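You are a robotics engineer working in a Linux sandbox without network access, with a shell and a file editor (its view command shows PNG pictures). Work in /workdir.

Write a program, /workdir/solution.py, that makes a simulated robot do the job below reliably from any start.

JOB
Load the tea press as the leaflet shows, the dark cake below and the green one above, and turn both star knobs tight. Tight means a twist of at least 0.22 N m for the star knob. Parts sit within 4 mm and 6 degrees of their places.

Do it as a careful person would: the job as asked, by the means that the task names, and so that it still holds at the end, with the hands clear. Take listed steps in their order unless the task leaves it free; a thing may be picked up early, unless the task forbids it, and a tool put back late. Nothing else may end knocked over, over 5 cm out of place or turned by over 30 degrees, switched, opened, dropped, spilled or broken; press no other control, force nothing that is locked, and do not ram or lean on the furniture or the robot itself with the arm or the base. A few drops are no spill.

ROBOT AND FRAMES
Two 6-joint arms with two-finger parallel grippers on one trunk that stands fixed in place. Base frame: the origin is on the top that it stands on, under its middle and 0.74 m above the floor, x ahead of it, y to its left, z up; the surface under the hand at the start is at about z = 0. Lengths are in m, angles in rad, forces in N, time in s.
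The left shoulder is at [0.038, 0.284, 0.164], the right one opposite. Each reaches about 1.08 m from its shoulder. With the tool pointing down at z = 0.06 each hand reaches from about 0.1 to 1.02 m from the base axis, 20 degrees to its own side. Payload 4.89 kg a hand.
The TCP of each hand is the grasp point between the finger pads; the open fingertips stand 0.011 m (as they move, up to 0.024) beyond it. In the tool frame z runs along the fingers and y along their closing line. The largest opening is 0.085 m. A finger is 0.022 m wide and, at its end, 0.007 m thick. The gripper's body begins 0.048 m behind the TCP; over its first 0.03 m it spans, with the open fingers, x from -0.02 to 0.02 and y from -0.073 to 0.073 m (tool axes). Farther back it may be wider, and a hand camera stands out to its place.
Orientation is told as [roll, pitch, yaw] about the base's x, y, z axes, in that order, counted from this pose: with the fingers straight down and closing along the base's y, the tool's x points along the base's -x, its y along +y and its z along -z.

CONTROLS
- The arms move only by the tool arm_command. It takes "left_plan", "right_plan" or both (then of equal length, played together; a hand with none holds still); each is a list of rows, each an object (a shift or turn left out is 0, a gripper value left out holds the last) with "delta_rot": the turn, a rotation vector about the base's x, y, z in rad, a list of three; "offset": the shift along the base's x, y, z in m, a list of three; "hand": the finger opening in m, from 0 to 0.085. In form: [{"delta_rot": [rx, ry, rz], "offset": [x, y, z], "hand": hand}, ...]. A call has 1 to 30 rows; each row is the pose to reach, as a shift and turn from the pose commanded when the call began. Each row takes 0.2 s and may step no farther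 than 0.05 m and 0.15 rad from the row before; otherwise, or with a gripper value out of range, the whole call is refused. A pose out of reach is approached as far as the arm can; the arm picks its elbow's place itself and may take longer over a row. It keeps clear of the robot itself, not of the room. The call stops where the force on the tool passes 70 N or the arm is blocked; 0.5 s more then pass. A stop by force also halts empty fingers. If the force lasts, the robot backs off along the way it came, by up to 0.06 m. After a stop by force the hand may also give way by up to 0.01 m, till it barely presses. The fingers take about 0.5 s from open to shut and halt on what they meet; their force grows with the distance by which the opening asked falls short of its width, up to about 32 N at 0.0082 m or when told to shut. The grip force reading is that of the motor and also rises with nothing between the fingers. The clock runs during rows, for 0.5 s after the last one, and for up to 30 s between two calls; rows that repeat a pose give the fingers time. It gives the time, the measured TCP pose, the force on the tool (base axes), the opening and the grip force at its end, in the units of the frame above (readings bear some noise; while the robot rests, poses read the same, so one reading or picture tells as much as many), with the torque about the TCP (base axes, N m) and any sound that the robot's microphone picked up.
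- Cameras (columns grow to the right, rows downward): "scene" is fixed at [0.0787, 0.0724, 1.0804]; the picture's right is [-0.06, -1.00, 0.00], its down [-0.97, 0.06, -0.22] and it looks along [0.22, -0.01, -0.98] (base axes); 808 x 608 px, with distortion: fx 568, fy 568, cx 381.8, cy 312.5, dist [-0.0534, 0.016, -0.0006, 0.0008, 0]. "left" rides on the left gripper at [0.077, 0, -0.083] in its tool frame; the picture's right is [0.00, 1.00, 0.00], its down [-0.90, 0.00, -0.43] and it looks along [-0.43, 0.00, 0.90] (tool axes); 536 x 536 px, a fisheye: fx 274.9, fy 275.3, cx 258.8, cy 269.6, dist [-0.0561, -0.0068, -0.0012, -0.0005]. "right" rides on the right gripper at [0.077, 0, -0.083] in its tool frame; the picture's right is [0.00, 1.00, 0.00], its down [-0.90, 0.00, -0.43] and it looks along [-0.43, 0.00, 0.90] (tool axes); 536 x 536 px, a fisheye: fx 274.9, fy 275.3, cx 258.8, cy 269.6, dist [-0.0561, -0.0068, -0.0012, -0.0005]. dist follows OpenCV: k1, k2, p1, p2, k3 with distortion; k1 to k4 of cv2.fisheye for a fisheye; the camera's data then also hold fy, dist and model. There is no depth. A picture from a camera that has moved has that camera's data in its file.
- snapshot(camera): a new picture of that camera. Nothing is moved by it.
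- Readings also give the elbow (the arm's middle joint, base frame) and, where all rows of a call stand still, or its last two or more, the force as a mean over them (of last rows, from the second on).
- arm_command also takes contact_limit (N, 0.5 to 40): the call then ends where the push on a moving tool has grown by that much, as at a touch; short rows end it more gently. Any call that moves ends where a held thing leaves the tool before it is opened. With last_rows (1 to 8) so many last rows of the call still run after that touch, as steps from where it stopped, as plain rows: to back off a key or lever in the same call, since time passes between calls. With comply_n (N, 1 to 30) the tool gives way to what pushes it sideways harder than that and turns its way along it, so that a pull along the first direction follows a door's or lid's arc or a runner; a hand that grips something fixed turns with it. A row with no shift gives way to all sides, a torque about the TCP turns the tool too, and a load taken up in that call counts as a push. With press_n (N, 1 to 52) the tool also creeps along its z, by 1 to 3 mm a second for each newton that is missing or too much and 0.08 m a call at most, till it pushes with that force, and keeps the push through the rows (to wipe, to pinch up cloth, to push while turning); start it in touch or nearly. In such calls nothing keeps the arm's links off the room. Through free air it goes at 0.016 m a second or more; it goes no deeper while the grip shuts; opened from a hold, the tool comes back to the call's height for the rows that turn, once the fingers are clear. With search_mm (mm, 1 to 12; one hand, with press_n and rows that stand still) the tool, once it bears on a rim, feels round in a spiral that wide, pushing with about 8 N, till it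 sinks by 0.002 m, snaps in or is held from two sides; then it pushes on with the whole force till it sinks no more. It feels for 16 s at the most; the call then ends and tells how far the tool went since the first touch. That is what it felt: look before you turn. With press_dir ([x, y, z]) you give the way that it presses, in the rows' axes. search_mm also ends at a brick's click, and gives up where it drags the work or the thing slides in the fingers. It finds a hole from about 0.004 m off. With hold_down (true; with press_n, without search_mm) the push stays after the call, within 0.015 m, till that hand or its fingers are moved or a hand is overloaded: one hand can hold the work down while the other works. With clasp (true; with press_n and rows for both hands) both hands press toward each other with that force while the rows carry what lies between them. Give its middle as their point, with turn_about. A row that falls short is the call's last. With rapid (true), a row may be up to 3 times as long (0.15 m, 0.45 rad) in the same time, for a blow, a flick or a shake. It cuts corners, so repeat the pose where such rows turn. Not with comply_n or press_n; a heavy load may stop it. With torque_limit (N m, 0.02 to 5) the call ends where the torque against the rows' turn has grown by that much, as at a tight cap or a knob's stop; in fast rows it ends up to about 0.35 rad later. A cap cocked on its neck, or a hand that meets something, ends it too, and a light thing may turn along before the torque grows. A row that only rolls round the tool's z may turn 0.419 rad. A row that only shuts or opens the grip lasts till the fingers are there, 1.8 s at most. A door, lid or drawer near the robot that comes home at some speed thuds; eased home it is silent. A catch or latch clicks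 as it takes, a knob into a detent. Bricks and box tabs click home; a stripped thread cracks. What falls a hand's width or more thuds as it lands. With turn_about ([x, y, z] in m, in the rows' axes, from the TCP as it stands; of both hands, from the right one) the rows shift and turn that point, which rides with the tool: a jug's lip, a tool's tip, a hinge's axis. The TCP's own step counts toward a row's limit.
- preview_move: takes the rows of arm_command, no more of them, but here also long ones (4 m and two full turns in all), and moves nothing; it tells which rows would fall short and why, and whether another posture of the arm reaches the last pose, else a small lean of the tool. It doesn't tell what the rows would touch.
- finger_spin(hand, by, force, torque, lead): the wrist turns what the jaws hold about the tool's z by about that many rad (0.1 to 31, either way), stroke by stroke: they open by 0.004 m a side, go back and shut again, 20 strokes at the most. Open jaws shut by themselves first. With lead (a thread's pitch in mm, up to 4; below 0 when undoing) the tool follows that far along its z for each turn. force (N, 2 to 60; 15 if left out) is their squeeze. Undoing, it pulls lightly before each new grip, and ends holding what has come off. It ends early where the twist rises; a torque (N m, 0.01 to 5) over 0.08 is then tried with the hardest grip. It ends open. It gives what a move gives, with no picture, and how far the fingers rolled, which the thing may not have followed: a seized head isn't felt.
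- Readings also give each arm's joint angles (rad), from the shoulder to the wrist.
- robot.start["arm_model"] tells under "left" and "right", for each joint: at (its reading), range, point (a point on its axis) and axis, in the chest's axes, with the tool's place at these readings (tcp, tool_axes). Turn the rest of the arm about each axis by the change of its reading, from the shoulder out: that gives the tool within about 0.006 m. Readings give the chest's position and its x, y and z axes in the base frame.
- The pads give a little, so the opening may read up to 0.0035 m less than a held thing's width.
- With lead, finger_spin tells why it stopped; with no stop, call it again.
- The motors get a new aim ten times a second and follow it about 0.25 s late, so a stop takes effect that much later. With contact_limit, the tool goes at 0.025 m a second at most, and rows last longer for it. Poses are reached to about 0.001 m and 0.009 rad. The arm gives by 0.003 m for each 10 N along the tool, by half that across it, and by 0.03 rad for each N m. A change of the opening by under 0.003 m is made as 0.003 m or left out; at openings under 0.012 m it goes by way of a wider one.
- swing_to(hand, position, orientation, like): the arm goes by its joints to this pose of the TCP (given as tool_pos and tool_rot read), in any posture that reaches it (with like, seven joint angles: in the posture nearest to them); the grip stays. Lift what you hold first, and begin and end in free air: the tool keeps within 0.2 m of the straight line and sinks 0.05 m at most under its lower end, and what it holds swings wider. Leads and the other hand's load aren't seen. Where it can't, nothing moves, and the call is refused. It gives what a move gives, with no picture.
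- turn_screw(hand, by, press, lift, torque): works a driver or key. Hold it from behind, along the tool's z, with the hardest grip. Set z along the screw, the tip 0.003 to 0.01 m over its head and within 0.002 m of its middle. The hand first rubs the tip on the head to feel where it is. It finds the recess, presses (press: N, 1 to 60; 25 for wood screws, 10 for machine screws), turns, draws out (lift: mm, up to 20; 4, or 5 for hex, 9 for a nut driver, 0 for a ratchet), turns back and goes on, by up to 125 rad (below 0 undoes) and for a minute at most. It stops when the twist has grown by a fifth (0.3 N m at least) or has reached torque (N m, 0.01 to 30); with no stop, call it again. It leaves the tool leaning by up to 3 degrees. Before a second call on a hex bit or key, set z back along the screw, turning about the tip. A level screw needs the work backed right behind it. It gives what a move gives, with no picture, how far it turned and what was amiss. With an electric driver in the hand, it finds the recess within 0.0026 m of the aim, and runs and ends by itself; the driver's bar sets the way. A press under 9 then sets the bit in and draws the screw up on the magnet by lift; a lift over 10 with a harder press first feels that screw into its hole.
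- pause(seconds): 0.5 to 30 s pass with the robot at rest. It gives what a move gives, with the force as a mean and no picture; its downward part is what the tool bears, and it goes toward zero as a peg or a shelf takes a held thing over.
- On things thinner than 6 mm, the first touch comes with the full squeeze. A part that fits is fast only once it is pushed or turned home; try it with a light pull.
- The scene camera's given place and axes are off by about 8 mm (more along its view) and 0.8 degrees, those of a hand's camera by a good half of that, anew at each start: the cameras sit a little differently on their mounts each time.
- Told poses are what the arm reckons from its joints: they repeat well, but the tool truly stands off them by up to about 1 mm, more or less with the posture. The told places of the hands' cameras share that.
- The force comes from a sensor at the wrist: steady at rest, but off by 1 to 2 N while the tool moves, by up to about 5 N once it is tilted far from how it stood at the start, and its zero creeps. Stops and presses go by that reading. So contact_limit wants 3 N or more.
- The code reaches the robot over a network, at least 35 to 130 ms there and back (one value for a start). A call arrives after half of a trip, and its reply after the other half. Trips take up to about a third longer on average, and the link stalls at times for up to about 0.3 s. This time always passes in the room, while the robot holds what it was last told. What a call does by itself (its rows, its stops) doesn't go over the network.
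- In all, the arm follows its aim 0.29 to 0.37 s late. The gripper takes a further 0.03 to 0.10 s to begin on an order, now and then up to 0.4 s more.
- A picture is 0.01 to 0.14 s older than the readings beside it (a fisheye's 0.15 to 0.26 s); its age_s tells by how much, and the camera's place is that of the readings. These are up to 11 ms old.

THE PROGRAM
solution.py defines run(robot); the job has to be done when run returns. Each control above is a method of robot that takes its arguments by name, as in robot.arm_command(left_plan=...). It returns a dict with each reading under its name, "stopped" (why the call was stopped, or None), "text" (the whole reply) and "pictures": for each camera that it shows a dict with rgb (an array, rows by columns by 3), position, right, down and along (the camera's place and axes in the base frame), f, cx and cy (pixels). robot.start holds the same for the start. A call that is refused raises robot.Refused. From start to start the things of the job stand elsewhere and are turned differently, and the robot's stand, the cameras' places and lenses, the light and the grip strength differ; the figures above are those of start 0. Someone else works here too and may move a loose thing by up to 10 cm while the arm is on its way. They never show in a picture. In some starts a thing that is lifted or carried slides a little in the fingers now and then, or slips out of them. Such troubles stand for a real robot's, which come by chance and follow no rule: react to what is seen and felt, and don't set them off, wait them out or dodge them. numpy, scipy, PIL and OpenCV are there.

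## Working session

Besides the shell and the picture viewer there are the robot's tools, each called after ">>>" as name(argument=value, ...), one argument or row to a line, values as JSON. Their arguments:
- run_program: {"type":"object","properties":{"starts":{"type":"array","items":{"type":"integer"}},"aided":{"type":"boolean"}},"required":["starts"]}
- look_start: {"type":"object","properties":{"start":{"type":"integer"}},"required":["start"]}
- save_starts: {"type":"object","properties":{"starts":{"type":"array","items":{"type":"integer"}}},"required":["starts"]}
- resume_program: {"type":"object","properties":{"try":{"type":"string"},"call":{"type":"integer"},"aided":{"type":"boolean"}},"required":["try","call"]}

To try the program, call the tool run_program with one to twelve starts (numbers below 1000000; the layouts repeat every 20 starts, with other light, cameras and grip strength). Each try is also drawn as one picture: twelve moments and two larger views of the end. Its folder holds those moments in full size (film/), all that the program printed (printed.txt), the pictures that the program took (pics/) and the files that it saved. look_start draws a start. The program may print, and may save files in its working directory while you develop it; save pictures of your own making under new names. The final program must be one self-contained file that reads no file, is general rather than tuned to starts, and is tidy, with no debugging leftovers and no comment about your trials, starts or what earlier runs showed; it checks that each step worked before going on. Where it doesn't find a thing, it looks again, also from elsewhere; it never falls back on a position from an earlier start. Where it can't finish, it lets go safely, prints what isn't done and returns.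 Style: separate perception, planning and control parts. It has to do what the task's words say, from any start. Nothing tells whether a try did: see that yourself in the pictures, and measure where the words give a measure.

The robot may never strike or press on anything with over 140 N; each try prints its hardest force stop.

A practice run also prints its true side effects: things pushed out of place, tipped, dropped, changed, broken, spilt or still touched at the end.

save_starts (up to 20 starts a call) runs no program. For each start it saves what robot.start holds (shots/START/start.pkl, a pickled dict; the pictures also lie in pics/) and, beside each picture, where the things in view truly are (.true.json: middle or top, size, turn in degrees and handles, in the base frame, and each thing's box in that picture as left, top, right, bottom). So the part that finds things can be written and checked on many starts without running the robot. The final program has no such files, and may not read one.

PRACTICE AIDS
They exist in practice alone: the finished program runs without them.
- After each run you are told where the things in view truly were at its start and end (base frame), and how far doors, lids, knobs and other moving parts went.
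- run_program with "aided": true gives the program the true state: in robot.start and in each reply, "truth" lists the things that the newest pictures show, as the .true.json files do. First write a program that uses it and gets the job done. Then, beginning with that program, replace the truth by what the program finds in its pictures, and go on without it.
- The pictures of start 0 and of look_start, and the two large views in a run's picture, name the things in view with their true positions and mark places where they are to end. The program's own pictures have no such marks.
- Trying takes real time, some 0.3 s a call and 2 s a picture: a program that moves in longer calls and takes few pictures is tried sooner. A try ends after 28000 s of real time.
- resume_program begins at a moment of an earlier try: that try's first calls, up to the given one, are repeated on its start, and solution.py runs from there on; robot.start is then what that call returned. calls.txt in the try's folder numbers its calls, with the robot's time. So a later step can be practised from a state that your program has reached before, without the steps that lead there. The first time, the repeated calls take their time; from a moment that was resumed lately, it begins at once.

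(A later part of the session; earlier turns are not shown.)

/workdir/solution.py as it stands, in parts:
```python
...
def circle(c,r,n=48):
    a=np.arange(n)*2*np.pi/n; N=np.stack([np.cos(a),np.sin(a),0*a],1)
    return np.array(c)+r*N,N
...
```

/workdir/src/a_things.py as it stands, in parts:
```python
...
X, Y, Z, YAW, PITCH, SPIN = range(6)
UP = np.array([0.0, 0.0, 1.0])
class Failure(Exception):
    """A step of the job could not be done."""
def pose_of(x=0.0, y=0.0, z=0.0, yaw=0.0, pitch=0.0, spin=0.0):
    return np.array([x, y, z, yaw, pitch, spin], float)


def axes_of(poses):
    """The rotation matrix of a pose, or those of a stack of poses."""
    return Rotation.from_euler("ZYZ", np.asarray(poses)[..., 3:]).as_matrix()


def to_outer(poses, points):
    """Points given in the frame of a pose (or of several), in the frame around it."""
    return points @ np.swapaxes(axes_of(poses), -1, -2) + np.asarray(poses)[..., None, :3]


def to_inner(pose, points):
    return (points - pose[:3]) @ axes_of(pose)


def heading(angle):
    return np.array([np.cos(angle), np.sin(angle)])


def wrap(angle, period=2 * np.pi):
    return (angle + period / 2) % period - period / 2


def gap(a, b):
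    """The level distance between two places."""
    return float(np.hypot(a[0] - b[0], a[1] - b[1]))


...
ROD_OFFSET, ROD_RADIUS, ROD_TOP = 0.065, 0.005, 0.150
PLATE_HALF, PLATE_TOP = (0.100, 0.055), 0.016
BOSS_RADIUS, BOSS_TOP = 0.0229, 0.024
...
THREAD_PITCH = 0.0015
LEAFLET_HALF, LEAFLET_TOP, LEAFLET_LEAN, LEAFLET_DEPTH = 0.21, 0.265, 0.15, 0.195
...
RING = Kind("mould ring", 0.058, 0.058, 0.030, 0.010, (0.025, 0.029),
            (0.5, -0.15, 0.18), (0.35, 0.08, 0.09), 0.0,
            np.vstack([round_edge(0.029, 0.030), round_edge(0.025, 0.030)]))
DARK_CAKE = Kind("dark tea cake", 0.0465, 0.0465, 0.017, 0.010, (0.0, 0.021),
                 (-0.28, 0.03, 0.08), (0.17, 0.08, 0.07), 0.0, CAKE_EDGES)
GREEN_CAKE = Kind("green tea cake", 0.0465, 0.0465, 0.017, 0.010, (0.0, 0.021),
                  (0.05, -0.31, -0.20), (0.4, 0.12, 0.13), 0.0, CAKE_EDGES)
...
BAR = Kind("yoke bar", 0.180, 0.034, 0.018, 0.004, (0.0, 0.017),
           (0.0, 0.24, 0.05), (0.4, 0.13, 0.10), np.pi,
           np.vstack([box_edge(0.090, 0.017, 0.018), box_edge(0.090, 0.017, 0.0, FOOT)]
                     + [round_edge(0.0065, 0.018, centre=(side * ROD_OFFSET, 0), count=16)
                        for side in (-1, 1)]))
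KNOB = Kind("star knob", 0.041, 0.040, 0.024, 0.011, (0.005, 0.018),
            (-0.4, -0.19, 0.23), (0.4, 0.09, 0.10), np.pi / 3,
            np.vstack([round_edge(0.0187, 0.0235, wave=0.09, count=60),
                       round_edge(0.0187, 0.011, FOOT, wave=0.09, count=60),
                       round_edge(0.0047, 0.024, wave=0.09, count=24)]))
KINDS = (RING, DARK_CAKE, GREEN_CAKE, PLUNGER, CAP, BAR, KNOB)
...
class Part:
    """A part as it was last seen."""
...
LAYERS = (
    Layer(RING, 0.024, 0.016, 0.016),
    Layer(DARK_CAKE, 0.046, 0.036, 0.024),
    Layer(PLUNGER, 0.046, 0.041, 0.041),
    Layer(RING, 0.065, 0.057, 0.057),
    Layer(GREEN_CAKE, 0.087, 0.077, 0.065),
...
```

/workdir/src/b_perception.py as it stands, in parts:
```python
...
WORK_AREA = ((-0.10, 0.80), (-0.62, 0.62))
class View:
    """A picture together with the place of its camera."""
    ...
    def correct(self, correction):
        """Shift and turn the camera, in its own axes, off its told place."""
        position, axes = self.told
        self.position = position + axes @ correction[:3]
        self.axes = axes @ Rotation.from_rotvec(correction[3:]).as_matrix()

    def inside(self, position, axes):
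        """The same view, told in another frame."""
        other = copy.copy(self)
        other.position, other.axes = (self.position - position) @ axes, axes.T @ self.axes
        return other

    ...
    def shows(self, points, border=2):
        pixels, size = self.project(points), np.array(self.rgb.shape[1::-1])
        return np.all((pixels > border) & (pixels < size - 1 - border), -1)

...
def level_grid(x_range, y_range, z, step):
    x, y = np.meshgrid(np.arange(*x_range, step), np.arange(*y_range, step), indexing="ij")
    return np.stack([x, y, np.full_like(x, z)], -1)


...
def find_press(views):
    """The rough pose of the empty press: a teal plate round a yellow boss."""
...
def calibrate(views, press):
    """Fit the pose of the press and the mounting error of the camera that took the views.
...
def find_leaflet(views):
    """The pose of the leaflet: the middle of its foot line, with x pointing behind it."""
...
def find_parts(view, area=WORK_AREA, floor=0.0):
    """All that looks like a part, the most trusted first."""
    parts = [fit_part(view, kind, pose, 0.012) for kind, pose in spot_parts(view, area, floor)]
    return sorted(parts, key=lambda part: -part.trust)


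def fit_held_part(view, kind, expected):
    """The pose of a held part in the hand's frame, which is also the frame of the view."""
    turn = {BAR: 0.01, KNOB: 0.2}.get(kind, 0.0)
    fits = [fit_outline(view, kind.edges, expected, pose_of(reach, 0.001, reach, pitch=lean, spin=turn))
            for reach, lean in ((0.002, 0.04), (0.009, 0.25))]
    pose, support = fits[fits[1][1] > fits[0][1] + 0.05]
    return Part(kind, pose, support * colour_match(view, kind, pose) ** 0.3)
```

View /workdir/dev/a.png

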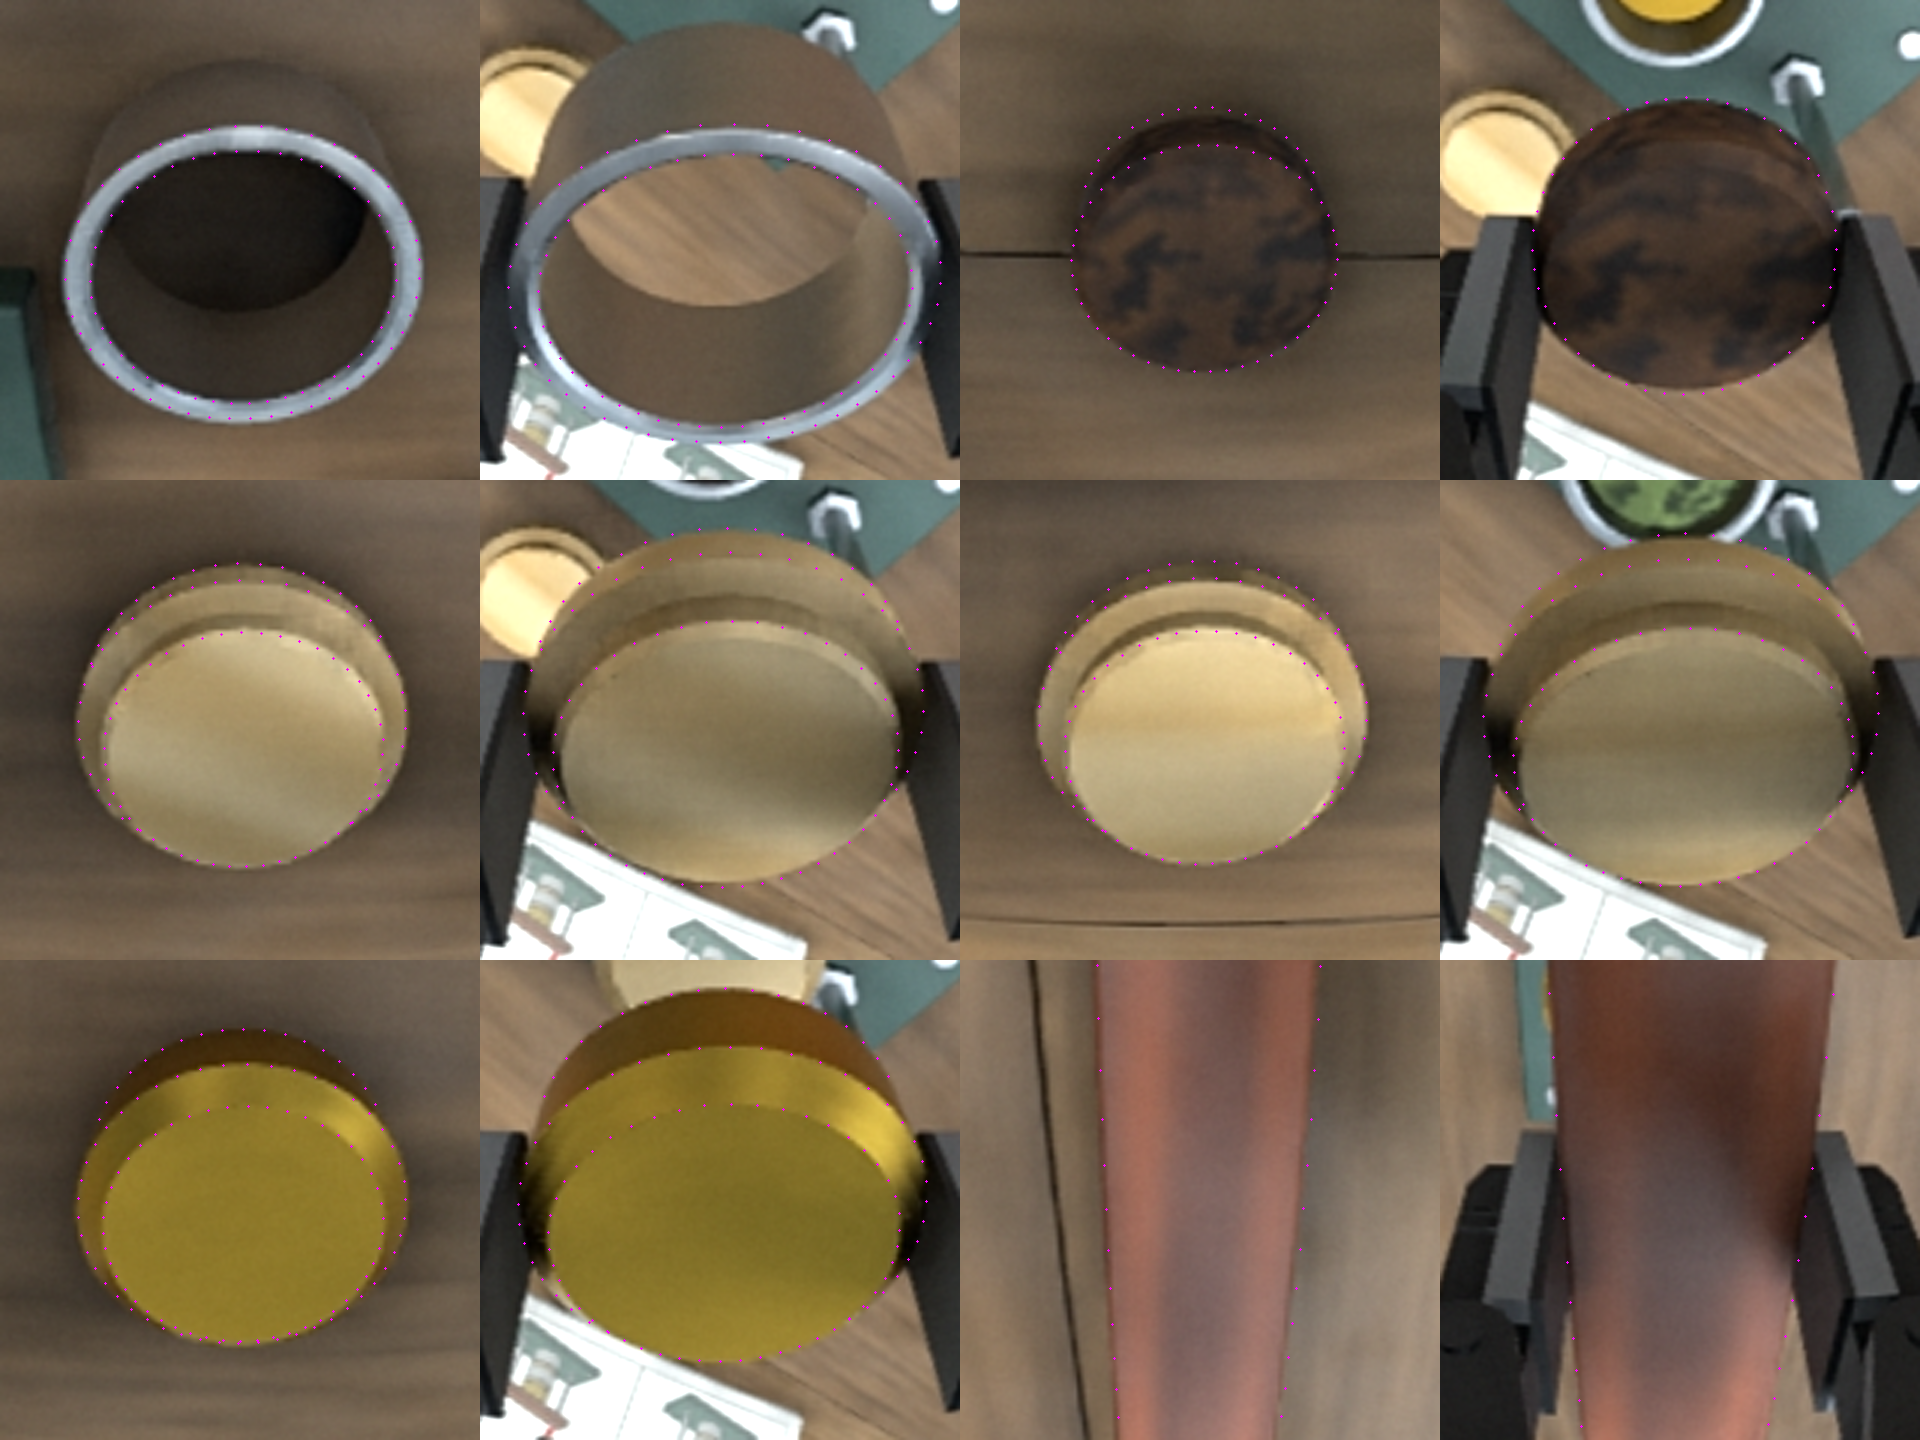

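```bash
cd /workdir; python3 - <<'EOF'
import pickle
d=pickle.load(open('shots/0/start.pkl','rb'))
print(d.keys()); 
import json
print(json.dumps(d['arm_model']['left'])[:900])
p=d['pictures']['left']; print({k:v for k,v in p.items() if k!='rgb'})
EOF
cat dev/sheet.py | head -5; sed -n '/^def run/,$p' runs/007_start11/solution.py | grep -n preview | head -3
```

```text
dict_keys(['stopped', 'text', 'clock', 'left_tool_pos', 'left_tool_rot', 'left_force', 'left_wrist_torque', 'left_opening', 'left_grip_force', 'left_joint angles', 'left_elbow', 'right_tool_pos', 'right_tool_rot', 'right_force', 'right_wrist_torque', 'right_opening', 'right_grip_force', 'right_joint angles', 'right_elbow', 'chest position', 'chest axes', 'pictures', 'arm_model'])
{"at": [0.15708, -0.01082, 0.0, 1.59017, 1.579, 1.57062, 0.1597], "range": [[-2.96706, 2.96706], [-1.65806, 1.95477], [0.0, 0.0], [0.03491, 2.86234], [-1.15192, 4.76475], [-2.96706, 2.96706], [-3.05433, 3.05433]], "point": [[0.06, 0.42, 0.0], [0.0384, 0.2837, 0.0], [0.0384, 0.2837, 0.0], [0.0543, 0.4138, 0.425], [0.4415, 0.3525, 0.4217], [0.4216, 0.2271, 0.4217], [0.5204, 0.2114, 0.3217]], "axis": [[0.0, 0.0, -1.0], [0.1564, 0.9877, 0.0], [0.0, 0.0, 0.0], [0.1564, 0.9877, 0.0], [-0.1564, -0.9877, 0.0], [0.9877, -0.1564, -0.0002], [0.0003, 0.0001, 1.0]], "slides": [false, false, false, false, false, false, false], "tcp": [0.5204, 0.2114, 0.1796], "tool_axes": [[-1.0, -0.0026, 0.0003], [-0.0026, 1.0, -0.0001], [-0.0003, -0.0001, -1.0]]}
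{'position': array([0.4428, 0.2101, 0.4266]), 'right': array([-3.e-03,  1.e+00,  9.e-04]), 'down': array([0.9019, 0.0024, 0.4319]), 'along': array([ 0.4319,  0.0021, -0.9019]), 'f': 274.9, 'cx': 258.8, 'cy': 269.6, 'fy': 275.3, 'dist': array([-0.0561, -0.0068, -0.0012, -0.0005]), 'model': 'fisheye', 'age_s': 0.202}
import cv2,numpy as np,sys
ims=[cv2.imread(f'shots/{i}/pics/000_scene.png') for i in range(20)]
for k in range(0,20,4):
    a=np.vstack([np.hstack(ims[k:k+2]),np.hstack(ims[k+2:k+4])])
    cv2.imwrite(f'dev/sheet{k//4}.png',a)
6:        return robot.preview_move(right_plan=rows)['text']
```

```bash
cd /workdir; python3 - <<'EOF'
import cv2,numpy as np
a=cv2.imread('shots/17/pics/000_scene.png')[0:260,0:330]; b=cv2.imread('shots/12/pics/000_scene.png')[0:260,400:730]
c=cv2.imread('shots/9/pics/000_scene.png')[250:510,478:808]
cv2.imwrite('dev/a.png',cv2.convertScaleAbs(cv2.resize(np.hstack([a,b,c]),None,fx=2,fy=2,interpolation=cv2.INTER_CUBIC),alpha=1.6))
EOF
```

```text
(no output)
```

View /workdir/dev/a.png

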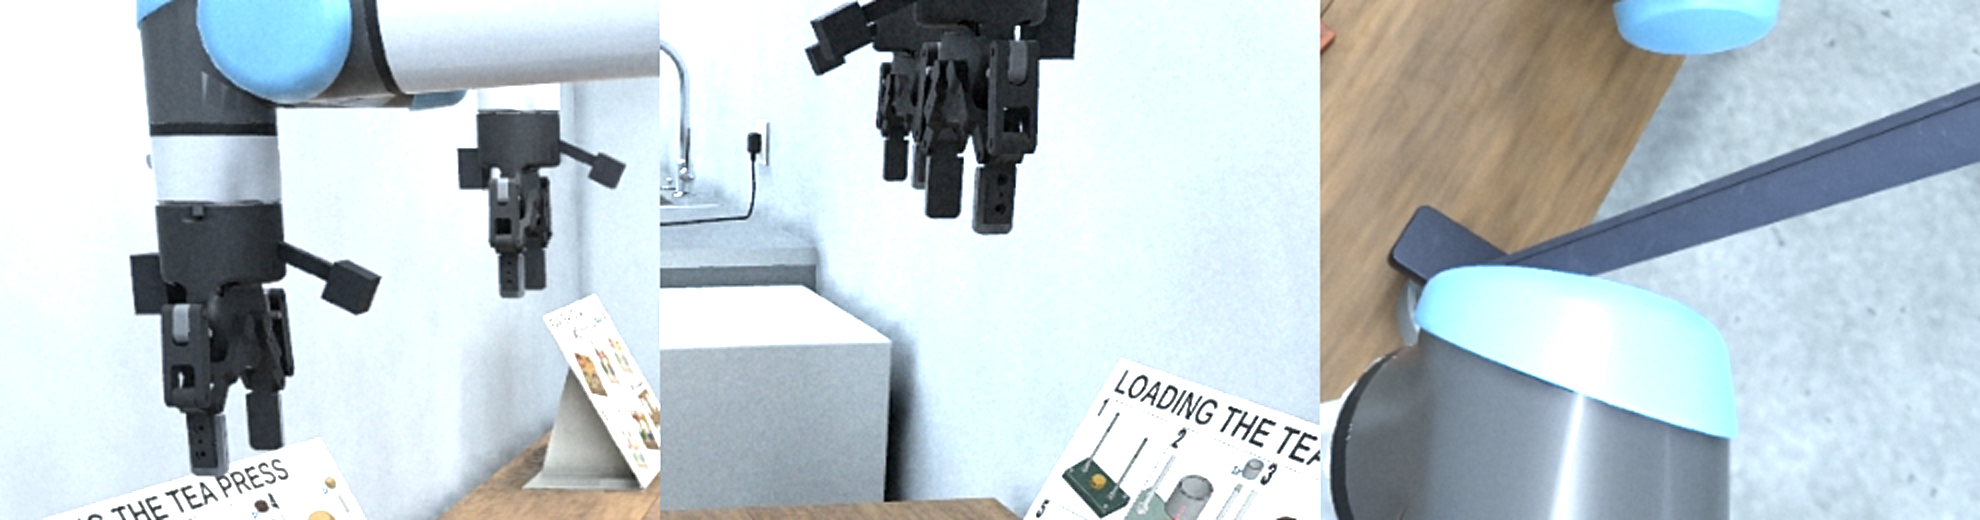

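```bash
cd /workdir; cat > src/c_planning.py <<'EOF'


# ---------------------------------------------------------------------------
# Planning
# ---------------------------------------------------------------------------

FULL_OPENING = 0.085
ARM_OFFSET = 0.134          # of the tool from the plane in which the arm swings
WRIST_BACK, WRIST_HEIGHT = 0.100, 0.242
WRIST_TURN = 2.85           # either way
REACH = (0.258, 0.87)
ROW_SHIFT, ROW_TURN, ROW_ROLL = 0.045, 0.14, 0.40
LOOK_RISE = 0.045           # of the last look over the grasp
OVER_PRESS, OVER_ALL = 0.215, 0.33


def fingertip(opening):
    """How far the fingertips stand beyond the TCP."""
    return np.sqrt(0.0571 ** 2 - (0.0376 - (FULL_OPENING - opening) / 2) ** 2) - 0.032


def wide_of(kind):
    """The opening with which the jaws come down round a part."""
    return kind.width + 0.016


def hand_balls(opening):
    """The gripper, its camera and the end of the arm as balls (x, y, z, radius) in the hand's frame."""
    half, end = opening / 2, -fingertip(opening)
    finger = [(0, half + 0.003, end + 0.009, 0.012), (0, half + 0.007, end + 0.030, 0.015),
              (0, half + 0.014, end + 0.052, 0.019), (0, 0.043 + 0.3 * half, 0.065, 0.020),
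              (0, 0.035, 0.095, 0.028)]
    middle = [(0, 0, 0.075, 0.030), (0, 0, 0.115, 0.040), (0, 0, 0.160, 0.044), (0, 0, 0.200, 0.048),
              (0, 0, 0.250, 0.062), (0.040, 0, 0.095, 0.024), (-0.083, 0, 0.096, 0.024), (-0.052, 0, 0.112, 0.016)]
    return np.vstack([finger, np.multiply(finger, (1, -1, 1, 1)), middle])


def part_balls(part):
    """A part as balls in the frame that its pose is told in."""
    kind = part.kind
    half = (kind.length - kind.width) / 2
    points = np.array([(x, 0, kind.height / 2) for x in np.linspace(-half, half, 1 + int(half / 0.01))])
    return np.column_stack([to_outer(part.pose, points), np.full(len(points), kind.width / 2 + 0.003)])


class Swing:
    """Where one arm stands and how it gets about."""

    def __init__(self, base):
        self.base = np.array(base[:2], float)
        self.side = np.sign(self.base[1])

    def polar(self, place):
        """Distance and direction from the arm's base; the direction jumps only behind the trunk."""
        x, y = np.moveaxis(np.asarray(place)[..., :2] - self.base, -1, 0)
        return np.hypot(x, y), wrap(np.arctan2(y, x) - 0.8 * self.side) + 0.8 * self.side

    def bearing(self, place):
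        """The direction of the arm's plane, which is also the middle of the wrist's range."""
        distance, direction = self.polar(place)
        return direction + self.side * np.arcsin(ARM_OFFSET / np.maximum(distance, ARM_OFFSET))

    def unwound(self, pose):
        """The same pose with its yaw told as the wrist has to turn it."""
        pose, middle = pose.copy(), self.bearing(self.wrist(pose))
        pose[YAW] = middle + wrap(pose[YAW] - middle)
        return pose

    @staticmethod
    def wrist(poses):
        return to_outer(poses, WRIST_HEIGHT * UP[None])[..., 0, :]

    def reaches(self, pose):
        wrist = self.wrist(pose)
        return (REACH[0] < self.polar(wrist)[0] < REACH[1]
                and abs(wrap(pose[YAW] - self.bearing(wrist))) < WRIST_TURN)

    def wrist_balls(self, poses):
        """The joints behind the tool, for each of the poses."""
        wrist = self.wrist(poses)
        ahead = np.column_stack([heading(self.bearing(wrist)).T, np.zeros(len(wrist))])
        outward = self.side * np.cross(UP, ahead)
        points = [wrist - WRIST_BACK * ahead + share * ARM_OFFSET * outward for share in (0, 0.5, 1)]
        return np.concatenate([np.stack(points, 1), np.full((len(wrist), 3, 1), 0.06)], -1)

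    def parked(self):
        """Swung round behind its own base, out of the other arm's way."""
        bearing = self.side * 2.7
        place = self.base + 0.33 * heading(bearing) - self.side * ARM_OFFSET * heading(bearing + np.pi / 2)
        return pose_of(*place, 0.45, bearing)

    def arc(self, start, goal):
        """Closely spaced poses from start to goal, round the arm's base."""
        (near, first), (far, last) = self.polar(start), self.polar(goal)
        length = np.hypot(far - near, (last - first) * max(near, far))
        share = np.linspace(0, 1, 2 + int(max(length / 0.035, np.abs(goal - start)[YAW:].max() / 0.135)))
        poses = start + share[:, None] * (goal - start)
        poses[:, :2] = self.base + ((near + share * (far - near)) * heading(first + share * (last - first))).T
        return poses


class Room:
    """What is known to stand on the table."""

    def __init__(self, swings):
        # A solid is a row (x, y, yaw, half length, half width, rounding, top).
        self.robot = [(0, 0, 0, 0, 0, 0.047, 0.06), (0.01, 0, 0, 0.05, 0.02, 0, 0.10), (-0.02, 0, 0, 0, 0, 0.03, 0.3)]
        self.robot += [(*swing.base, 0, 0, 0, 0.075, 0.24) for swing in swings]
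        self.press = None
        self.leaflet = None
        self.stack_top = BOSS_TOP
        self.yoked = False
        self.parts = []

    def rod(self, side, press=None):
        return to_outer(self.press if press is None else press, np.array([[side * ROD_OFFSET, 0, 0]]))[0, :2]

    def stack(self):
        solids = [(*self.press[:2], 0, 0, 0, RING.width / 2, self.stack_top)]
        if self.yoked:
            solids.append((*self.press[[X, Y, YAW]], ROD_OFFSET + 0.005, 0, 0.021, ROD_TOP + KNOB.height))
        return solids

    def frame(self):
        solids = [(*self.rod(side), 0, 0, 0, ROD_RADIUS, ROD_TOP) for side in (-1, 1)]
        return solids + [(*self.press[[X, Y, YAW]], *PLATE_HALF, 0, PLATE_TOP)]

    def solids(self, but=None):
        loose = [(*part.pose[[X, Y, YAW]], (part.kind.length - part.kind.width) / 2, 0, part.kind.width / 2,
                  part.pose[Z] + part.kind.height) for part in self.parts if part is not but]
        return self.robot + (loose if self.press is None else loose + self.frame() + self.stack())

    def distance(self, points, solids):
        """How far each point is from the leaflet and the solids; negative inside them."""
        x, y, yaw, half_x, half_y, rounding, top = np.array(solids).T
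        dx, dy = points[..., :1] - x, points[..., 1:2] - y
        along = np.abs(dx * np.cos(yaw) + dy * np.sin(yaw)) - half_x
        across = np.abs(dy * np.cos(yaw) - dx * np.sin(yaw)) - half_y
        distance = corner_distance(corner_distance(along, across) - rounding, points[..., 2:] - top).min(-1)
        if self.leaflet is not None:
            x, y, z = np.moveaxis(to_inner(self.leaflet, points), -1, 0)
            front = (z * LEAFLET_LEAN - x * LEAFLET_TOP) / np.hypot(LEAFLET_LEAN, LEAFLET_TOP)
            profile = np.maximum(np.maximum(front, x - LEAFLET_DEPTH), z - LEAFLET_TOP)
            distance = np.minimum(distance, corner_distance(profile, np.abs(y) - LEAFLET_HALF) - 0.005)
        return distance

    def clearance(self, swing, poses, balls, solids):
        """The least gap, at each of the poses, between the room and the balls or the wrist."""
        wrist = swing.wrist_balls(poses)
        others = [solid for solid in solids if gap(solid, swing.base) > 1e-6]
        return np.minimum((self.distance(to_outer(poses, balls[:, :3]), solids) - balls[:, 3]).min(1),
                          (self.distance(wrist[..., :3], others) - wrist[..., 3]).min(1))

    def hides(self, camera, part, balls=None):
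        """Whether something fixed, or one of the balls, stands between a camera and a part."""
        top = part.pose[:3] + part.kind.height * UP
        sight = top + np.linspace(0, 1, 60)[:, None] * (camera - top)
        if self.distance(sight, self.robot + self.stack()).min() < 0.003:
            return True
        return balls is not None and np.any(np.linalg.norm(sight[:, None] - balls[:, :3], axis=-1) < balls[:, 3])

    def note(self, seen, in_view):
        """Take in the parts that a picture shows; in_view tells which places it shows well."""
        fresh = []
        for part in sorted(seen, key=lambda part: -part.trust - 0.3 * (part.kind is RING)):
            if all(gap(part.pose, other.pose) > 0.03 for other in fresh):
                fresh.append(part)
        for old in list(self.parts):
            twin = next((part for part in fresh if gap(part.pose, old.pose) < 0.03), None)
            if twin is not None and twin.kind is not old.kind and old.trust > twin.trust + 0.1 and not in_view(old):
                fresh.remove(twin)
            elif twin is not None or in_view(old):
                self.parts.remove(old)
        self.parts += fresh

    def likeliest(self, kind):
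        """The part of a kind to take next: of those clearly seen, the nearest to the press."""
        parts = [part for part in self.parts if part.kind is kind]
        return max(parts, key=lambda part: min(part.trust, 0.75) - 0.05 * gap(part.pose, self.press), default=None)

    def free_spot(self, swing, near):
        """A place on the table between the arms where any part can be set down and taken again."""
        spots = level_grid((0.12, 0.42), (-0.36, 0.37), 0.02, 0.02).reshape(-1, 3)
        solids = self.solids()
        room = np.min([self.distance(spots + height * UP, solids) - need
                       for height, need in ((-0.015, 0.10), (0.1, 0.11), (0.2, 0.11))], 0)
        cost = np.hypot(*(spots[:, :2] - near[:2]).T) - 20 * np.minimum(room, 0)
        distance = swing.polar(spots)[0]
        return spots[np.where((distance > 0.3) & (distance < 0.75), cost, np.inf).argmin(), :2]


def corner_distance(a, b):
    """The distance from a body, given the distances from two faces of it that meet squarely."""
    return np.hypot(np.maximum(a, 0), np.maximum(b, 0)) + np.minimum(np.maximum(a, b), 0)


def plan_route(room, swing, start, goal, balls, floor):
    """Poses from start to goal that keep as low as floor and what stands in the way allow."""
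    def clear_of_robot(pose):
        for centre in (np.zeros(2), swing.base * (1, -1)):
            if 0 < gap(pose, centre) < 0.2:
                away = (pose[:2] - centre) / gap(pose, centre) + (0.7, 0)
                return [pose + pose_of(*(0.2 - gap(pose, centre)) * away / np.linalg.norm(away))]
        return []

    stops = [start, goal]
    if gap(start, goal) > 0.03 or abs(goal[YAW] - start[YAW]) > 0.3:
        stops[1:1] = clear_of_robot(start) + clear_of_robot(goal)
    poses = np.vstack([start] + [swing.arc(a, b)[1:] for a, b in zip(stops, stops[1:])])
    levels = np.arange(floor, max(floor, OVER_ALL) + 0.03, 0.015)
    trials = np.repeat(poses[:, None], len(levels), 1)
    trials[..., Z] = levels
    solids = room.solids()[len(room.robot):] + room.robot[:2]
    clear = room.clearance(swing, trials.reshape(-1, 6), balls, solids).reshape(len(poses), -1)
    enough = np.minimum(0.022, clear[:, -1:] - 0.001)
    need = levels[(np.minimum.accumulate(clear[:, ::-1], 1)[:, ::-1] >= enough).argmax(1)]
    need = np.max([need, np.r_[need[1:], need[-1]], np.r_[need[0], need[:-1]]], 0)
    need[[0, -1]] = np.maximum(need[[0, -1]], (start[Z], goal[Z]))
    index = np.arange(len(poses))
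    poses[:, Z] = np.max(need - 0.028 * np.abs(index[:, None] - index), 1)
    return list(poses) + [goal]


def grasp_pose(part, yaw, lean):
    """The pose of the hand that has its pads on the sides of a part."""
    kind = part.kind
    pads = pose_of(*part.pose[:2], part.pose[Z] + kind.tip + 0.004 + 0.008 * abs(np.sin(lean)), yaw, lean)
    return np.r_[to_outer(pads, (fingertip(kind.width) - 0.004) * UP[None])[0], pads[3:]]


def grasp_clearance(room, swing, part, grasp):
    """The least gap round the open hand as it comes straight down to a grasp."""
    column = grasp + np.outer(np.arange(0, 0.2, 0.02), pose_of(z=1))
    return room.clearance(swing, column, hand_balls(wide_of(part.kind)), room.solids(but=part)).min()


def plan_grasps(room, swing, part, present):
    """The ways for one arm to take a part, as (cost, pose), the cheapest first."""
    period = {BAR: np.pi, KNOB: np.pi / 6}.get(part.kind, np.pi / 12)
    first = {BAR: part.pose[YAW], KNOB: part.pose[YAW] + np.pi / 12}.get(part.kind, present[YAW])
    ways = []
    for lean in (0.0, 0.3, -0.3, 0.55, -0.55):
        for yaw in first + np.arange(0, 2 * np.pi - 0.01, period):
            grasp = swing.unwound(grasp_pose(part, yaw, lean))
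            clearance = grasp_clearance(room, swing, part, grasp) if swing.reaches(grasp) else -1
            if clearance > 0.001:
                cost = (0.03 / min(clearance, 0.03) + 8 * abs(lean) + 1.5 * swing.polar(grasp)[0]
                        + 0.1 * abs(grasp[YAW] - swing.bearing(grasp)))
                if gap(present, grasp) < 0.15:
                    cost += 0.2 * abs(grasp[YAW] - present[YAW]) - 0.5
                ways.append((cost, grasp))
    return sorted(ways, key=lambda way: way[0])


def hand_pose_for(held, place, yaw):
    """The pose of the hand that stands a held part upright with its foot at place."""
    pose = pose_of(yaw=yaw, pitch=-held.pose[PITCH])
    pose[:3] = place - axes_of(pose) @ held.pose[:3]
    return pose


def plan_setting(room, swing, held, place, yaws, present):
    """Of the given yaws, the one at which the hand best sets a held part down at place."""
    poses = [swing.unwound(hand_pose_for(held, place, yaw)) for yaw in yaws]
    poses = np.array([pose for pose in poses if swing.reaches(pose)])
    if not len(poses):
        raise Failure(f"the place of the {held.kind.name} is out of reach")
    solids = [solid for solid in room.solids() if gap(solid, place) > 0.01]
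    clearance = room.clearance(swing, poses, hand_balls(wide_of(held.kind)), solids)
    return poses[np.argmax(np.minimum(clearance, 0.02) - 0.002 * np.abs(poses[:, YAW] - present[YAW]))][YAW]
EOF
cat > src/d_control.py <<'EOF'


# ---------------------------------------------------------------------------
# Control
# ---------------------------------------------------------------------------

class Arm:
    """One arm: its moves, its readings and its camera."""

    def __init__(self, robot, name):
        self.robot, self.name = robot, name
        self.swing = Swing(robot.start["arm_model"][name]["point"][0])
        self.read(robot.start)
        self.aim = self.position, self.axes
        self.held = None                # a Part, with its pose in the hand's frame
        self.press = None               # the pose of the press as this arm reckons it
        self.correction, self.table = np.zeros(6), None
        view = View(robot.start["pictures"][name]).inside(self.position, self.axes)
        self.mount = view.position, view.axes

    def read(self, reply):
        self.position, rotation, self.force, self.torque, self.opening = (
            np.array(reply[f"{self.name}_{key}"], float)
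            for key in ("tool_pos", "tool_rot", "force", "wrist_torque", "opening"))
        self.axes = Rotation.from_euler("xyz", rotation).as_matrix()
        self.pose = self.swing.unwound(pose_of(*self.position, rotation[2], rotation[1]))

    def look(self):
        picture = self.robot.snapshot(camera=self.name)["pictures"][self.name]
        return View(picture, self.correction, self.table)

    def in_hand(self, view):
        """A view of this arm's camera, told in the hand's frame."""
        axes = view.told[1] @ self.mount[1].T
        return view.inside(view.told[0] - axes @ self.mount[0], axes)

    def rows(self, poses):
        """Poses as shifts and turns from the one commanded; turns run on past half a circle."""
        rows, last = [], np.zeros(3)
        for pose in poses:
            turn = Rotation.from_matrix(axes_of(pose) @ self.aim[1].T).as_rotvec()
            other = turn * (1 - 2 * np.pi / max(np.linalg.norm(turn), 1e-9))
            last = min(turn, other, key=lambda option: np.linalg.norm(option - last))
            rows.append({"offset": (pose[:3] - self.aim[0]).tolist(), "delta_rot": last.tolist()})
        return rows

    def command(self, rows, **options):
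        """Play rows; returns why they were stopped, or None."""
        reply = self.robot.arm_command(**{f"{self.name}_plan": rows}, **options)
        self.read(reply)
        position = self.aim[0] + rows[-1].get("offset", 0)
        axes = Rotation.from_rotvec(rows[-1].get("delta_rot", np.zeros(3))).as_matrix() @ self.aim[1]
        astray = (np.linalg.norm(position - self.position) > 0.008
                  or Rotation.from_matrix(axes @ self.axes.T).magnitude() > 0.08)
        own_way = reply["stopped"] or astray or "press_n" in options
        self.aim = (self.position, self.axes) if own_way else (position, axes)
        return reply["stopped"] or ("fell short" if astray else None)

    def aimed(self):
        """The commanded pose."""
        _, pitch, yaw = Rotation.from_matrix(self.aim[1]).as_euler("xyz")
        return self.swing.unwound(pose_of(*self.aim[0], yaw, pitch))

    def follow(self, poses, shift=ROW_SHIFT, hand=None, hold=2, **options):
        """Go through poses in straight rows; returns why it was stopped, or None."""
        steps = [self.aimed()]
        for pose in poses:
            change = pose - steps[-1]
            count = int(np.ceil(max(np.linalg.norm(change[:3]) / shift, np.linalg.norm(change[3:]) / ROW_TURN) - 1e-3))
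            steps += [steps[-1] + change * (k + 1) / count for k in range(count)]
        steps = steps[1:] + steps[-1:] * max(hold, len(steps) == 1)
        for first in range(0, len(steps), 28):
            rows = self.rows(steps[first:first + 28])
            if hand is not None:
                rows[0]["hand"] = hand
            stopped = self.command(rows, **options)
            if stopped:
                return stopped
        return None

    def move(self, *poses, **options):
        stopped = self.follow(poses, **options)
        if stopped:
            raise Failure(f"the {self.name} arm did not arrive ({stopped})")

    def settle(self, pose, **options):
        """Move to a pose nearby and take out what the arm is still off it."""
        self.move(pose, **options)
        for _ in range(2):
            turn = Rotation.from_matrix(self.axes @ self.aim[1].T).magnitude()
            if np.linalg.norm(self.position - pose[:3]) < 0.0004 and turn < 0.006:
                break
            self.aim = self.position, self.axes
            self.move(pose)

    def rise(self, height, **options):
        pose = self.aimed()
        pose[Z] = max(pose[Z], height)
        self.move(pose, hold=0, **options)

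    def lower(self, pose, lowest, limit=6.0):
        """Go straight down from pose till something is touched; returns whether it was."""
        goal = pose.copy()
        goal[Z] = lowest
        return self.follow([goal], shift=0.004, hold=0, contact_limit=limit) is not None

    def grip(self, opening):
        self.command([{"hand": float(opening)}])

    def feels(self, kind):
        """Whether the jaws are as far apart as they are on a part of this kind."""
        return -0.004 < self.opening - kind.width < 0.003

    def can_follow(self, poses):
        """Whether the robot would reach all these poses without meeting itself."""
        rows = self.rows(poses)
        rows = rows[::-1][::1 + len(rows) // 30][::-1]
        return "fall short" not in self.robot.preview_move(**{f"{self.name}_plan": rows})["text"]

    def roll(self, angle, step=ROW_ROLL, lead=0.0, **options):
        """Turn about the upright through the TCP, sinking by lead for each clockwise turn."""
        count = int(np.ceil(abs(angle) / step))
        turns = angle * np.arange(1, count + 1) / count
        rows = [{"delta_rot": [0, 0, turn], "offset": [0, 0, lead * turn / (2 * np.pi)]} for turn in turns.tolist()]
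        return self.command(rows, **options)

    def touch(self, place, height):
        """Feel with the shut fingertips for a top at about this height; returns its height."""
        pose = self.swing.unwound(pose_of(*place, height + fingertip(0.0) + 0.008, self.press[YAW] - np.pi / 2))
        self.rise(OVER_PRESS)
        self.move(pose_of(*place, OVER_PRESS, pose[YAW]), hand=0.0, hold=0)
        self.move(pose, hold=1)
        if not self.lower(pose, pose[Z] - 0.016, limit=4.0):
            return None
        self.command([{}] * 4, press_n=5.0)
        return self.position[Z] - fingertip(0.0)
EOF
cat > src/e_job.py <<'EOF'


# ---------------------------------------------------------------------------
# The job
# ---------------------------------------------------------------------------

TRUSTED = 0.5
TIGHT = 0.35                # N m: the twist that each knob has to stand, with a margin on 0.22
ATTEMPTS = 8


class Job:
    """The steps of the job, each of which checks its own result."""

    def __init__(self, robot):
        self.robot = robot
        self.arms = [Arm(robot, "left"), Arm(robot, "right")]
        self.room = Room([arm.swing for arm in self.arms])
        self.arm = None
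        self.offset = np.zeros(2)       # of the top of the stack from the press's axis
        self.knob_feet = {}             # the height of the knob on each rod

    # -- Getting about

    def balls(self, arm):
        balls = hand_balls(max(arm.opening, 0.06))
        return balls if arm.held is None else np.vstack([balls, part_balls(arm.held)])

    def route(self, arm, goal, floor):
        if self.room.leaflet is None:
            floor = OVER_ALL
        return plan_route(self.room, arm.swing, arm.aimed(), goal, self.balls(arm), floor)

    def travel(self, goal, floor=0.12, **options):
        self.arm.move(*self.route(self.arm, goal, floor), **options)

    def park(self, arm):
        parked = arm.swing.parked()
        if gap(arm.pose, parked) > 0.05:
            arm.move(*self.route(arm, parked, OVER_ALL), hold=0)

    def use(self, arm):
        """Make this the working arm."""
        for other in self.arms:
            if other is not arm:
                self.park(other)
        self.arm = arm

    # -- Looking

    def look_from(self, x, y, z, yaw):
        """A view from this pose of the working hand, or None if it can't get there."""
        arm = self.arm
        pose = arm.swing.unwound(pose_of(x, y, z, yaw))
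        clearance = self.room.clearance(arm.swing, pose[None], hand_balls(FULL_OPENING), self.room.solids())[0]
        route = self.route(arm, pose, min(z, OVER_PRESS))
        if not (arm.swing.reaches(pose) and clearance > 0.01 and arm.can_follow(route)):
            return None
        arm.move(*route, hand=FULL_OPENING)
        return arm.look()

    def sweep(self, places):
        """Views from poses given for the left hand and mirrored for the right."""
        side = self.arm.swing.side
        views = [self.look_from(x, side * y, z, side * yaw) for x, y, z, yaw in places]
        return [view for view in views if view is not None]

    def survey(self):
        """Find the press, the leaflet and the parts, and calibrate both hands' cameras."""
        room = self.room
        pictures = self.robot.start["pictures"]
        wide = [View(pictures[arm.name]) for arm in self.arms]
        for arm in self.arms:
            self.use(arm)
            views = self.sweep([(0.42, 0.30, OVER_ALL, 0.0), (0.40, 0.03, OVER_ALL, 0.0), (0.2, 0.12, OVER_ALL, -1.57)])
            if room.press is None:
                room.press = find_press(views)
            if room.press is None:
                views += self.sweep([(0.28, y, OVER_ALL, 0.0) for y in (0.25, 0.0, -0.25)])
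                room.press = find_press(views + [View(pictures["scene"])])
            if room.press is None:
                raise Failure("the press was not found")
            wide += views
            room.leaflet = find_leaflet(wide)
            self.calibrate_camera()
            arm.table = np.median([view.table for view in views], 0)
            for view in views:
                view.correct(arm.correction)
                self.note(view)
        room.leaflet = find_leaflet(wide)

    def calibrate_camera(self):
        arm, room = self.arm, self.room
        x, y = room.press[:2]
        views = []
        for low, high, turn in ((0.19, 0.29, 0.0), (0.22, 0.33, 0.5)):
            places = [(x + 0.03, y, high, turn), (x, y, low, turn - 1.4), (x + 0.03, y - 0.06, low, turn),
                      (x + 0.03, y + 0.06, low, turn), (x, y, low, turn + 1.4)]
            views += [view for view in (self.look_from(*place) for place in places) if view is not None]
            if len(views) >= 4:
                arm.press, arm.correction, error = calibrate(views, room.press)
                if error < 0.5:
                    room.press = arm.press
                    return
        raise Failure(f"the {arm.name} camera could not be calibrated on the press")

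    def note(self, view, area=WORK_AREA):
        """Bring the list of loose parts up to date with a view of the working hand."""
        room, hand = self.room, self.arm.in_hand(view)
        balls = hand_balls(self.arm.opening)[:11]
        balls[:, :3] = (balls[:, :3] - hand.position) @ hand.axes @ view.axes.T + view.position

        def in_view(part):
            sight = part.pose[:3] - view.position
            rim = to_outer(part.pose, part.kind.edges[:, :3])
            return (np.hypot(*sight[:2]) < min(-0.9 * sight[2], 0.15) and view.shows(rim).all()
                    and not room.hides(view.position, part, balls + (0, 0, 0, 0.01)))

        seen = [part for part in find_parts(view, area)
                if part.trust > TRUSTED and not room.hides(view.position, part, balls)]
        room.note(seen, in_view)

    def search(self, kind, near=None):
        """Look for a part: first round a place where it has been, then over the whole table."""
        if near is not None:
            for turn in (0.0, 2.1, -2.1):
                yaw = self.arm.pose[YAW] + turn
                for height in (0.2, OVER_ALL):
                    view = self.look_from(*(near[:2] + 0.05 * heading(yaw)), height, yaw)
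                    if view is not None:
                        self.note(view)
                        break
                part = self.room.likeliest(kind)
                if part is not None and (gap(part.pose, near) < 0.15 or turn < 0):
                    return part
        places = [(0.2, 0.0, 0.24, -1.57), (0.17, -0.2, 0.24, -1.57), (0.36, 0.12, 0.24, 0.0), (0.42, 0.36, 0.24, 0.0),
                  (0.58, 0.45, OVER_ALL, 0.0), (0.58, 0.1, OVER_ALL, 0.0), (0.25, 0.15, 0.24, 2.5)]
        for arm in sorted(self.arms, key=lambda arm: arm is not self.arm):
            self.use(arm)
            for place in places:
                for view in self.sweep([place]):
                    self.note(view)
                part = self.room.likeliest(kind)
                if part is not None:
                    return part
        raise Failure(f"no {kind.name} was found")

    # -- Taking a part

    def reach_for(self, part):
        """Bring a hand over a part, ready to take it; returns the grasp."""
        ways = [(cost - 0.3 * (arm is self.arm), grasp, arm) for arm in self.arms
                for cost, grasp in plan_grasps(self.room, arm.swing, part, arm.pose)]
        for _, grasp, arm in sorted(ways, key=lambda way: way[0])[:40]:
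            self.use(arm)
            route = self.route(arm, grasp + pose_of(z=LOOK_RISE), 0.09)
            if arm.can_follow(route + [grasp]):
                arm.move(*route, hand=wide_of(part.kind))
                return grasp
        raise Failure(f"the {part.kind.name} is out of reach")

    def take(self, kind):
        """Find a part of this kind, grasp it and lift it."""
        room, lost_at = self.room, None
        for _ in range(ATTEMPTS):
            part = room.likeliest(kind) if lost_at is None else None
            part, lost_at = part or self.search(kind, lost_at), None
            grasp = self.reach_for(part)
            arm = self.arm
            view = arm.look()
            self.note(view, np.add.outer(part.pose[:2], (-0.2, 0.2)))
            room.parts = [other for other in room.parts if other is not part]
            seen = min((other for other in room.parts if other.kind is kind),
                       key=lambda other: gap(other.pose, part.pose), default=None)
            if seen is None or gap(seen.pose, part.pose) > 0.15:
                lost_at = part.pose
                continue
            turn = wrap(seen.pose[YAW] - part.pose[YAW], {BAR: np.pi, KNOB: np.pi / 6}[kind]) if kind.period else 0.0
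            grasp = grasp_pose(seen, grasp[YAW] + turn, grasp[PITCH])
            if (gap(seen.pose, part.pose) > 0.015 or not arm.swing.reaches(grasp)
                    or grasp_clearance(room, arm.swing, seen, grasp) < 0.001):
                continue
            if self.close_on(seen, grasp):
                if not grasp[PITCH]:
                    return
                self.set_aside()
        raise Failure(f"the {kind.name} could not be taken")

    def close_on(self, part, grasp):
        """Come down on a part, shut the jaws and lift it; returns whether the hand has it."""
        arm, kind = self.arm, part.kind
        above = grasp + pose_of(z=0.03)
        arm.settle(above)
        if not arm.lower(above, grasp[Z], limit=8.0):
            arm.grip(kind.width - 0.005 if kind in (DARK_CAKE, GREEN_CAKE) else 0.0)
            if arm.feels(kind):
                spin = part.pose[YAW] - arm.pose[YAW] if kind is KNOB else 0.0
                place = to_inner(arm.pose, part.pose[:3]) * (1, 0, 1)
                arm.held = Part(kind, pose_of(*place, pitch=-grasp[PITCH], spin=spin))
                arm.grasped = arm.held.pose, fit_held_part(arm.in_hand(arm.look()), kind, arm.held.pose)
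                self.room.parts.remove(part)
                arm.rise(grasp[Z] + LOOK_RISE)
                return True
        arm.grip(wide_of(kind))
        arm.rise(grasp[Z] + LOOK_RISE)
        return False

    def check_grip(self):
        """Look how the part sits in the jaws; returns whether it can still be set in place."""
        arm = self.arm
        kind = arm.held.kind
        if not arm.feels(kind):
            raise Failure(f"the {kind.name} slipped from the jaws")
        (taken, first), now = arm.grasped, fit_held_part(arm.in_hand(arm.look()), kind, arm.held.pose)
        return True

    def set_aside(self):
        """Set the held part down on a free spot of the table."""
        arm, room = self.arm, self.room
        held = arm.held
        place = np.r_[room.free_spot(arm.swing, arm.pose), 0.0]
        yaw = plan_setting(room, arm.swing, held, place, np.arange(0, 2 * np.pi, np.pi / 6), arm.pose)
        pose = arm.swing.unwound(hand_pose_for(held, place, yaw))
        self.travel(pose + pose_of(z=0.025), floor=0.08)
        arm.lower(arm.aimed(), pose[Z] - 0.006)
        arm.grip(wide_of(held.kind))
        arm.held = None
        room.parts.append(Part(held.kind, pose_of(*place, yaw + held.pose[SPIN])))
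        arm.rise(pose[Z] + LOOK_RISE)

    # -- Loading the press

    def bring(self, place, entry, yaws):
        """Carry the held part over a place; returns the hand's pose with its foot just above entry."""
        arm = self.arm
        yaw = plan_setting(self.room, arm.swing, arm.held, np.r_[place, entry - 0.01], yaws(), arm.pose)
        pose = arm.swing.unwound(hand_pose_for(arm.held, np.r_[place, entry + 0.02], yaw))
        self.travel(pose, floor=0.08)
        if not self.check_grip():
            raise Failure(f"the {arm.held.kind.name} slid too far in the jaws")
        pose = arm.swing.unwound(hand_pose_for(arm.held, np.r_[place, entry + 0.006], yaw))
        arm.settle(pose)
        return pose

    def load(self, layer):
        """Put the next part of the leaflet into the press."""
        kind, room = layer.kind, self.room
        self.take(kind)
        arm = self.arm
        place = arm.press[:2] + (0 if kind is BAR else self.offset / 2)
        step = np.pi if kind is BAR else np.pi / 12
        pose = self.bring(place, layer.entry, lambda: arm.press[YAW] + np.arange(0, 2 * np.pi - 0.01, step))
        home = pose[Z] - (layer.entry + 0.006 - layer.release)
        arm.lower(pose, home - 0.004)
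        self.report("lower", kind.name, arm.position[Z] - home, arm.force)
        arm.grip(kind.width + 0.012)
        arm.held = None
        room.stack_top = layer.seat + kind.height
        room.yoked = kind is BAR
        arm.rise(OVER_PRESS, hand=wide_of(kind))
        arm.move(arm.aimed())
        arm.look()

    # -- The knobs

    def knob_pose(self, side, turn):
        """The pose for gripping the knob on a rod, with the wrist turned this far from its middle."""
        arm = self.arm
        place = self.room.rod(side, arm.press)
        return pose_of(*place, self.knob_feet[side] + KNOB.tip + fingertip(KNOB.width), arm.swing.bearing(place) + turn)

    def start_knob(self, side):
        """Set a knob on a rod and turn it till the thread holds it."""
        self.take(KNOB)
        arm = self.arm
        place = self.room.rod(side, arm.press)
        pose = self.bring(place, ROD_TOP, lambda: [arm.swing.bearing(place) + WRIST_TURN - 0.05])
        arm.lower(pose, pose[Z] - 0.012, limit=4.0)
        self.report("knob touch", arm.position[Z] + arm.held.pose[Z], arm.force)
        stopped = arm.roll(-5.0, 0.3, press_n=4.0, torque_limit=0.3)
        height = arm.position[Z]
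        self.report("first", stopped, height + arm.held.pose[Z], arm.force)
        arm.command([{"offset": [0, 0, 0.003]}] * 3)
        self.report("pull", arm.position[Z] - height, arm.force)
        arm.command([{"offset": [0, 0, -0.003]}])
        self.knob_feet[side] = height + arm.held.pose[Z]
        arm.grip(KNOB.width + 0.012)
        arm.held = None

    def grip_knob(self, side, turn):
        arm = self.arm
        pose = self.knob_pose(side, turn)
        if gap(arm.pose, pose) > 0.01 or arm.opening < KNOB.width:
            arm.rise(OVER_PRESS)
            self.travel(pose_of(*pose[:2], OVER_PRESS, pose[YAW]), floor=OVER_PRESS, hand=KNOB.width + 0.012, hold=0)
        elif abs(pose[YAW] - arm.pose[YAW]) > ROW_TURN:
            arm.roll(pose[YAW] - arm.aimed()[YAW])
        arm.settle(pose)
        arm.grip(0.0)
        if not arm.feels(KNOB):
            raise Failure("a knob is not on its rod")

    def run_down(self, side, foot):
        """Turn a knob, stroke by stroke, till its foot is down at this height or it resists."""
        arm = self.arm
        while self.knob_feet[side] - foot > 0.00005:
            angle = min((self.knob_feet[side] - foot) * 2 * np.pi / THREAD_PITCH, 2 * WRIST_TURN - 0.2)
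            self.grip_knob(side, angle / 2)
            before, force = arm.pose[YAW], arm.force
            stopped = arm.roll(-angle, lead=THREAD_PITCH, torque_limit=0.2)
            self.knob_feet[side] -= (before - arm.pose[YAW]) * THREAD_PITCH / (2 * np.pi)
            self.report("stroke", side, angle, stopped, self.knob_feet[side], force, arm.force, arm.torque[Z])
            arm.grip(KNOB.width + 0.012)
            if stopped:
                return

    def nip(self, side, most):
        """Turn a knob in small steps by an angle at most; returns the angle and the twist reached."""
        arm = self.arm
        self.grip_knob(side, most / 2)
        turned, twist, log = 0.0, 0.0, []
        while turned < most and twist < TIGHT:
            step = 0.06 if twist < 0.12 else 0.03
            arm.roll(-step, lead=THREAD_PITCH)
            turned, twist = turned + step, arm.torque[Z]
            log.append(float(twist))
        self.report("nip", side, turned, log)
        self.knob_feet[side] -= turned * THREAD_PITCH / (2 * np.pi)
        arm.grip(KNOB.width + 0.012)
        return turned, twist

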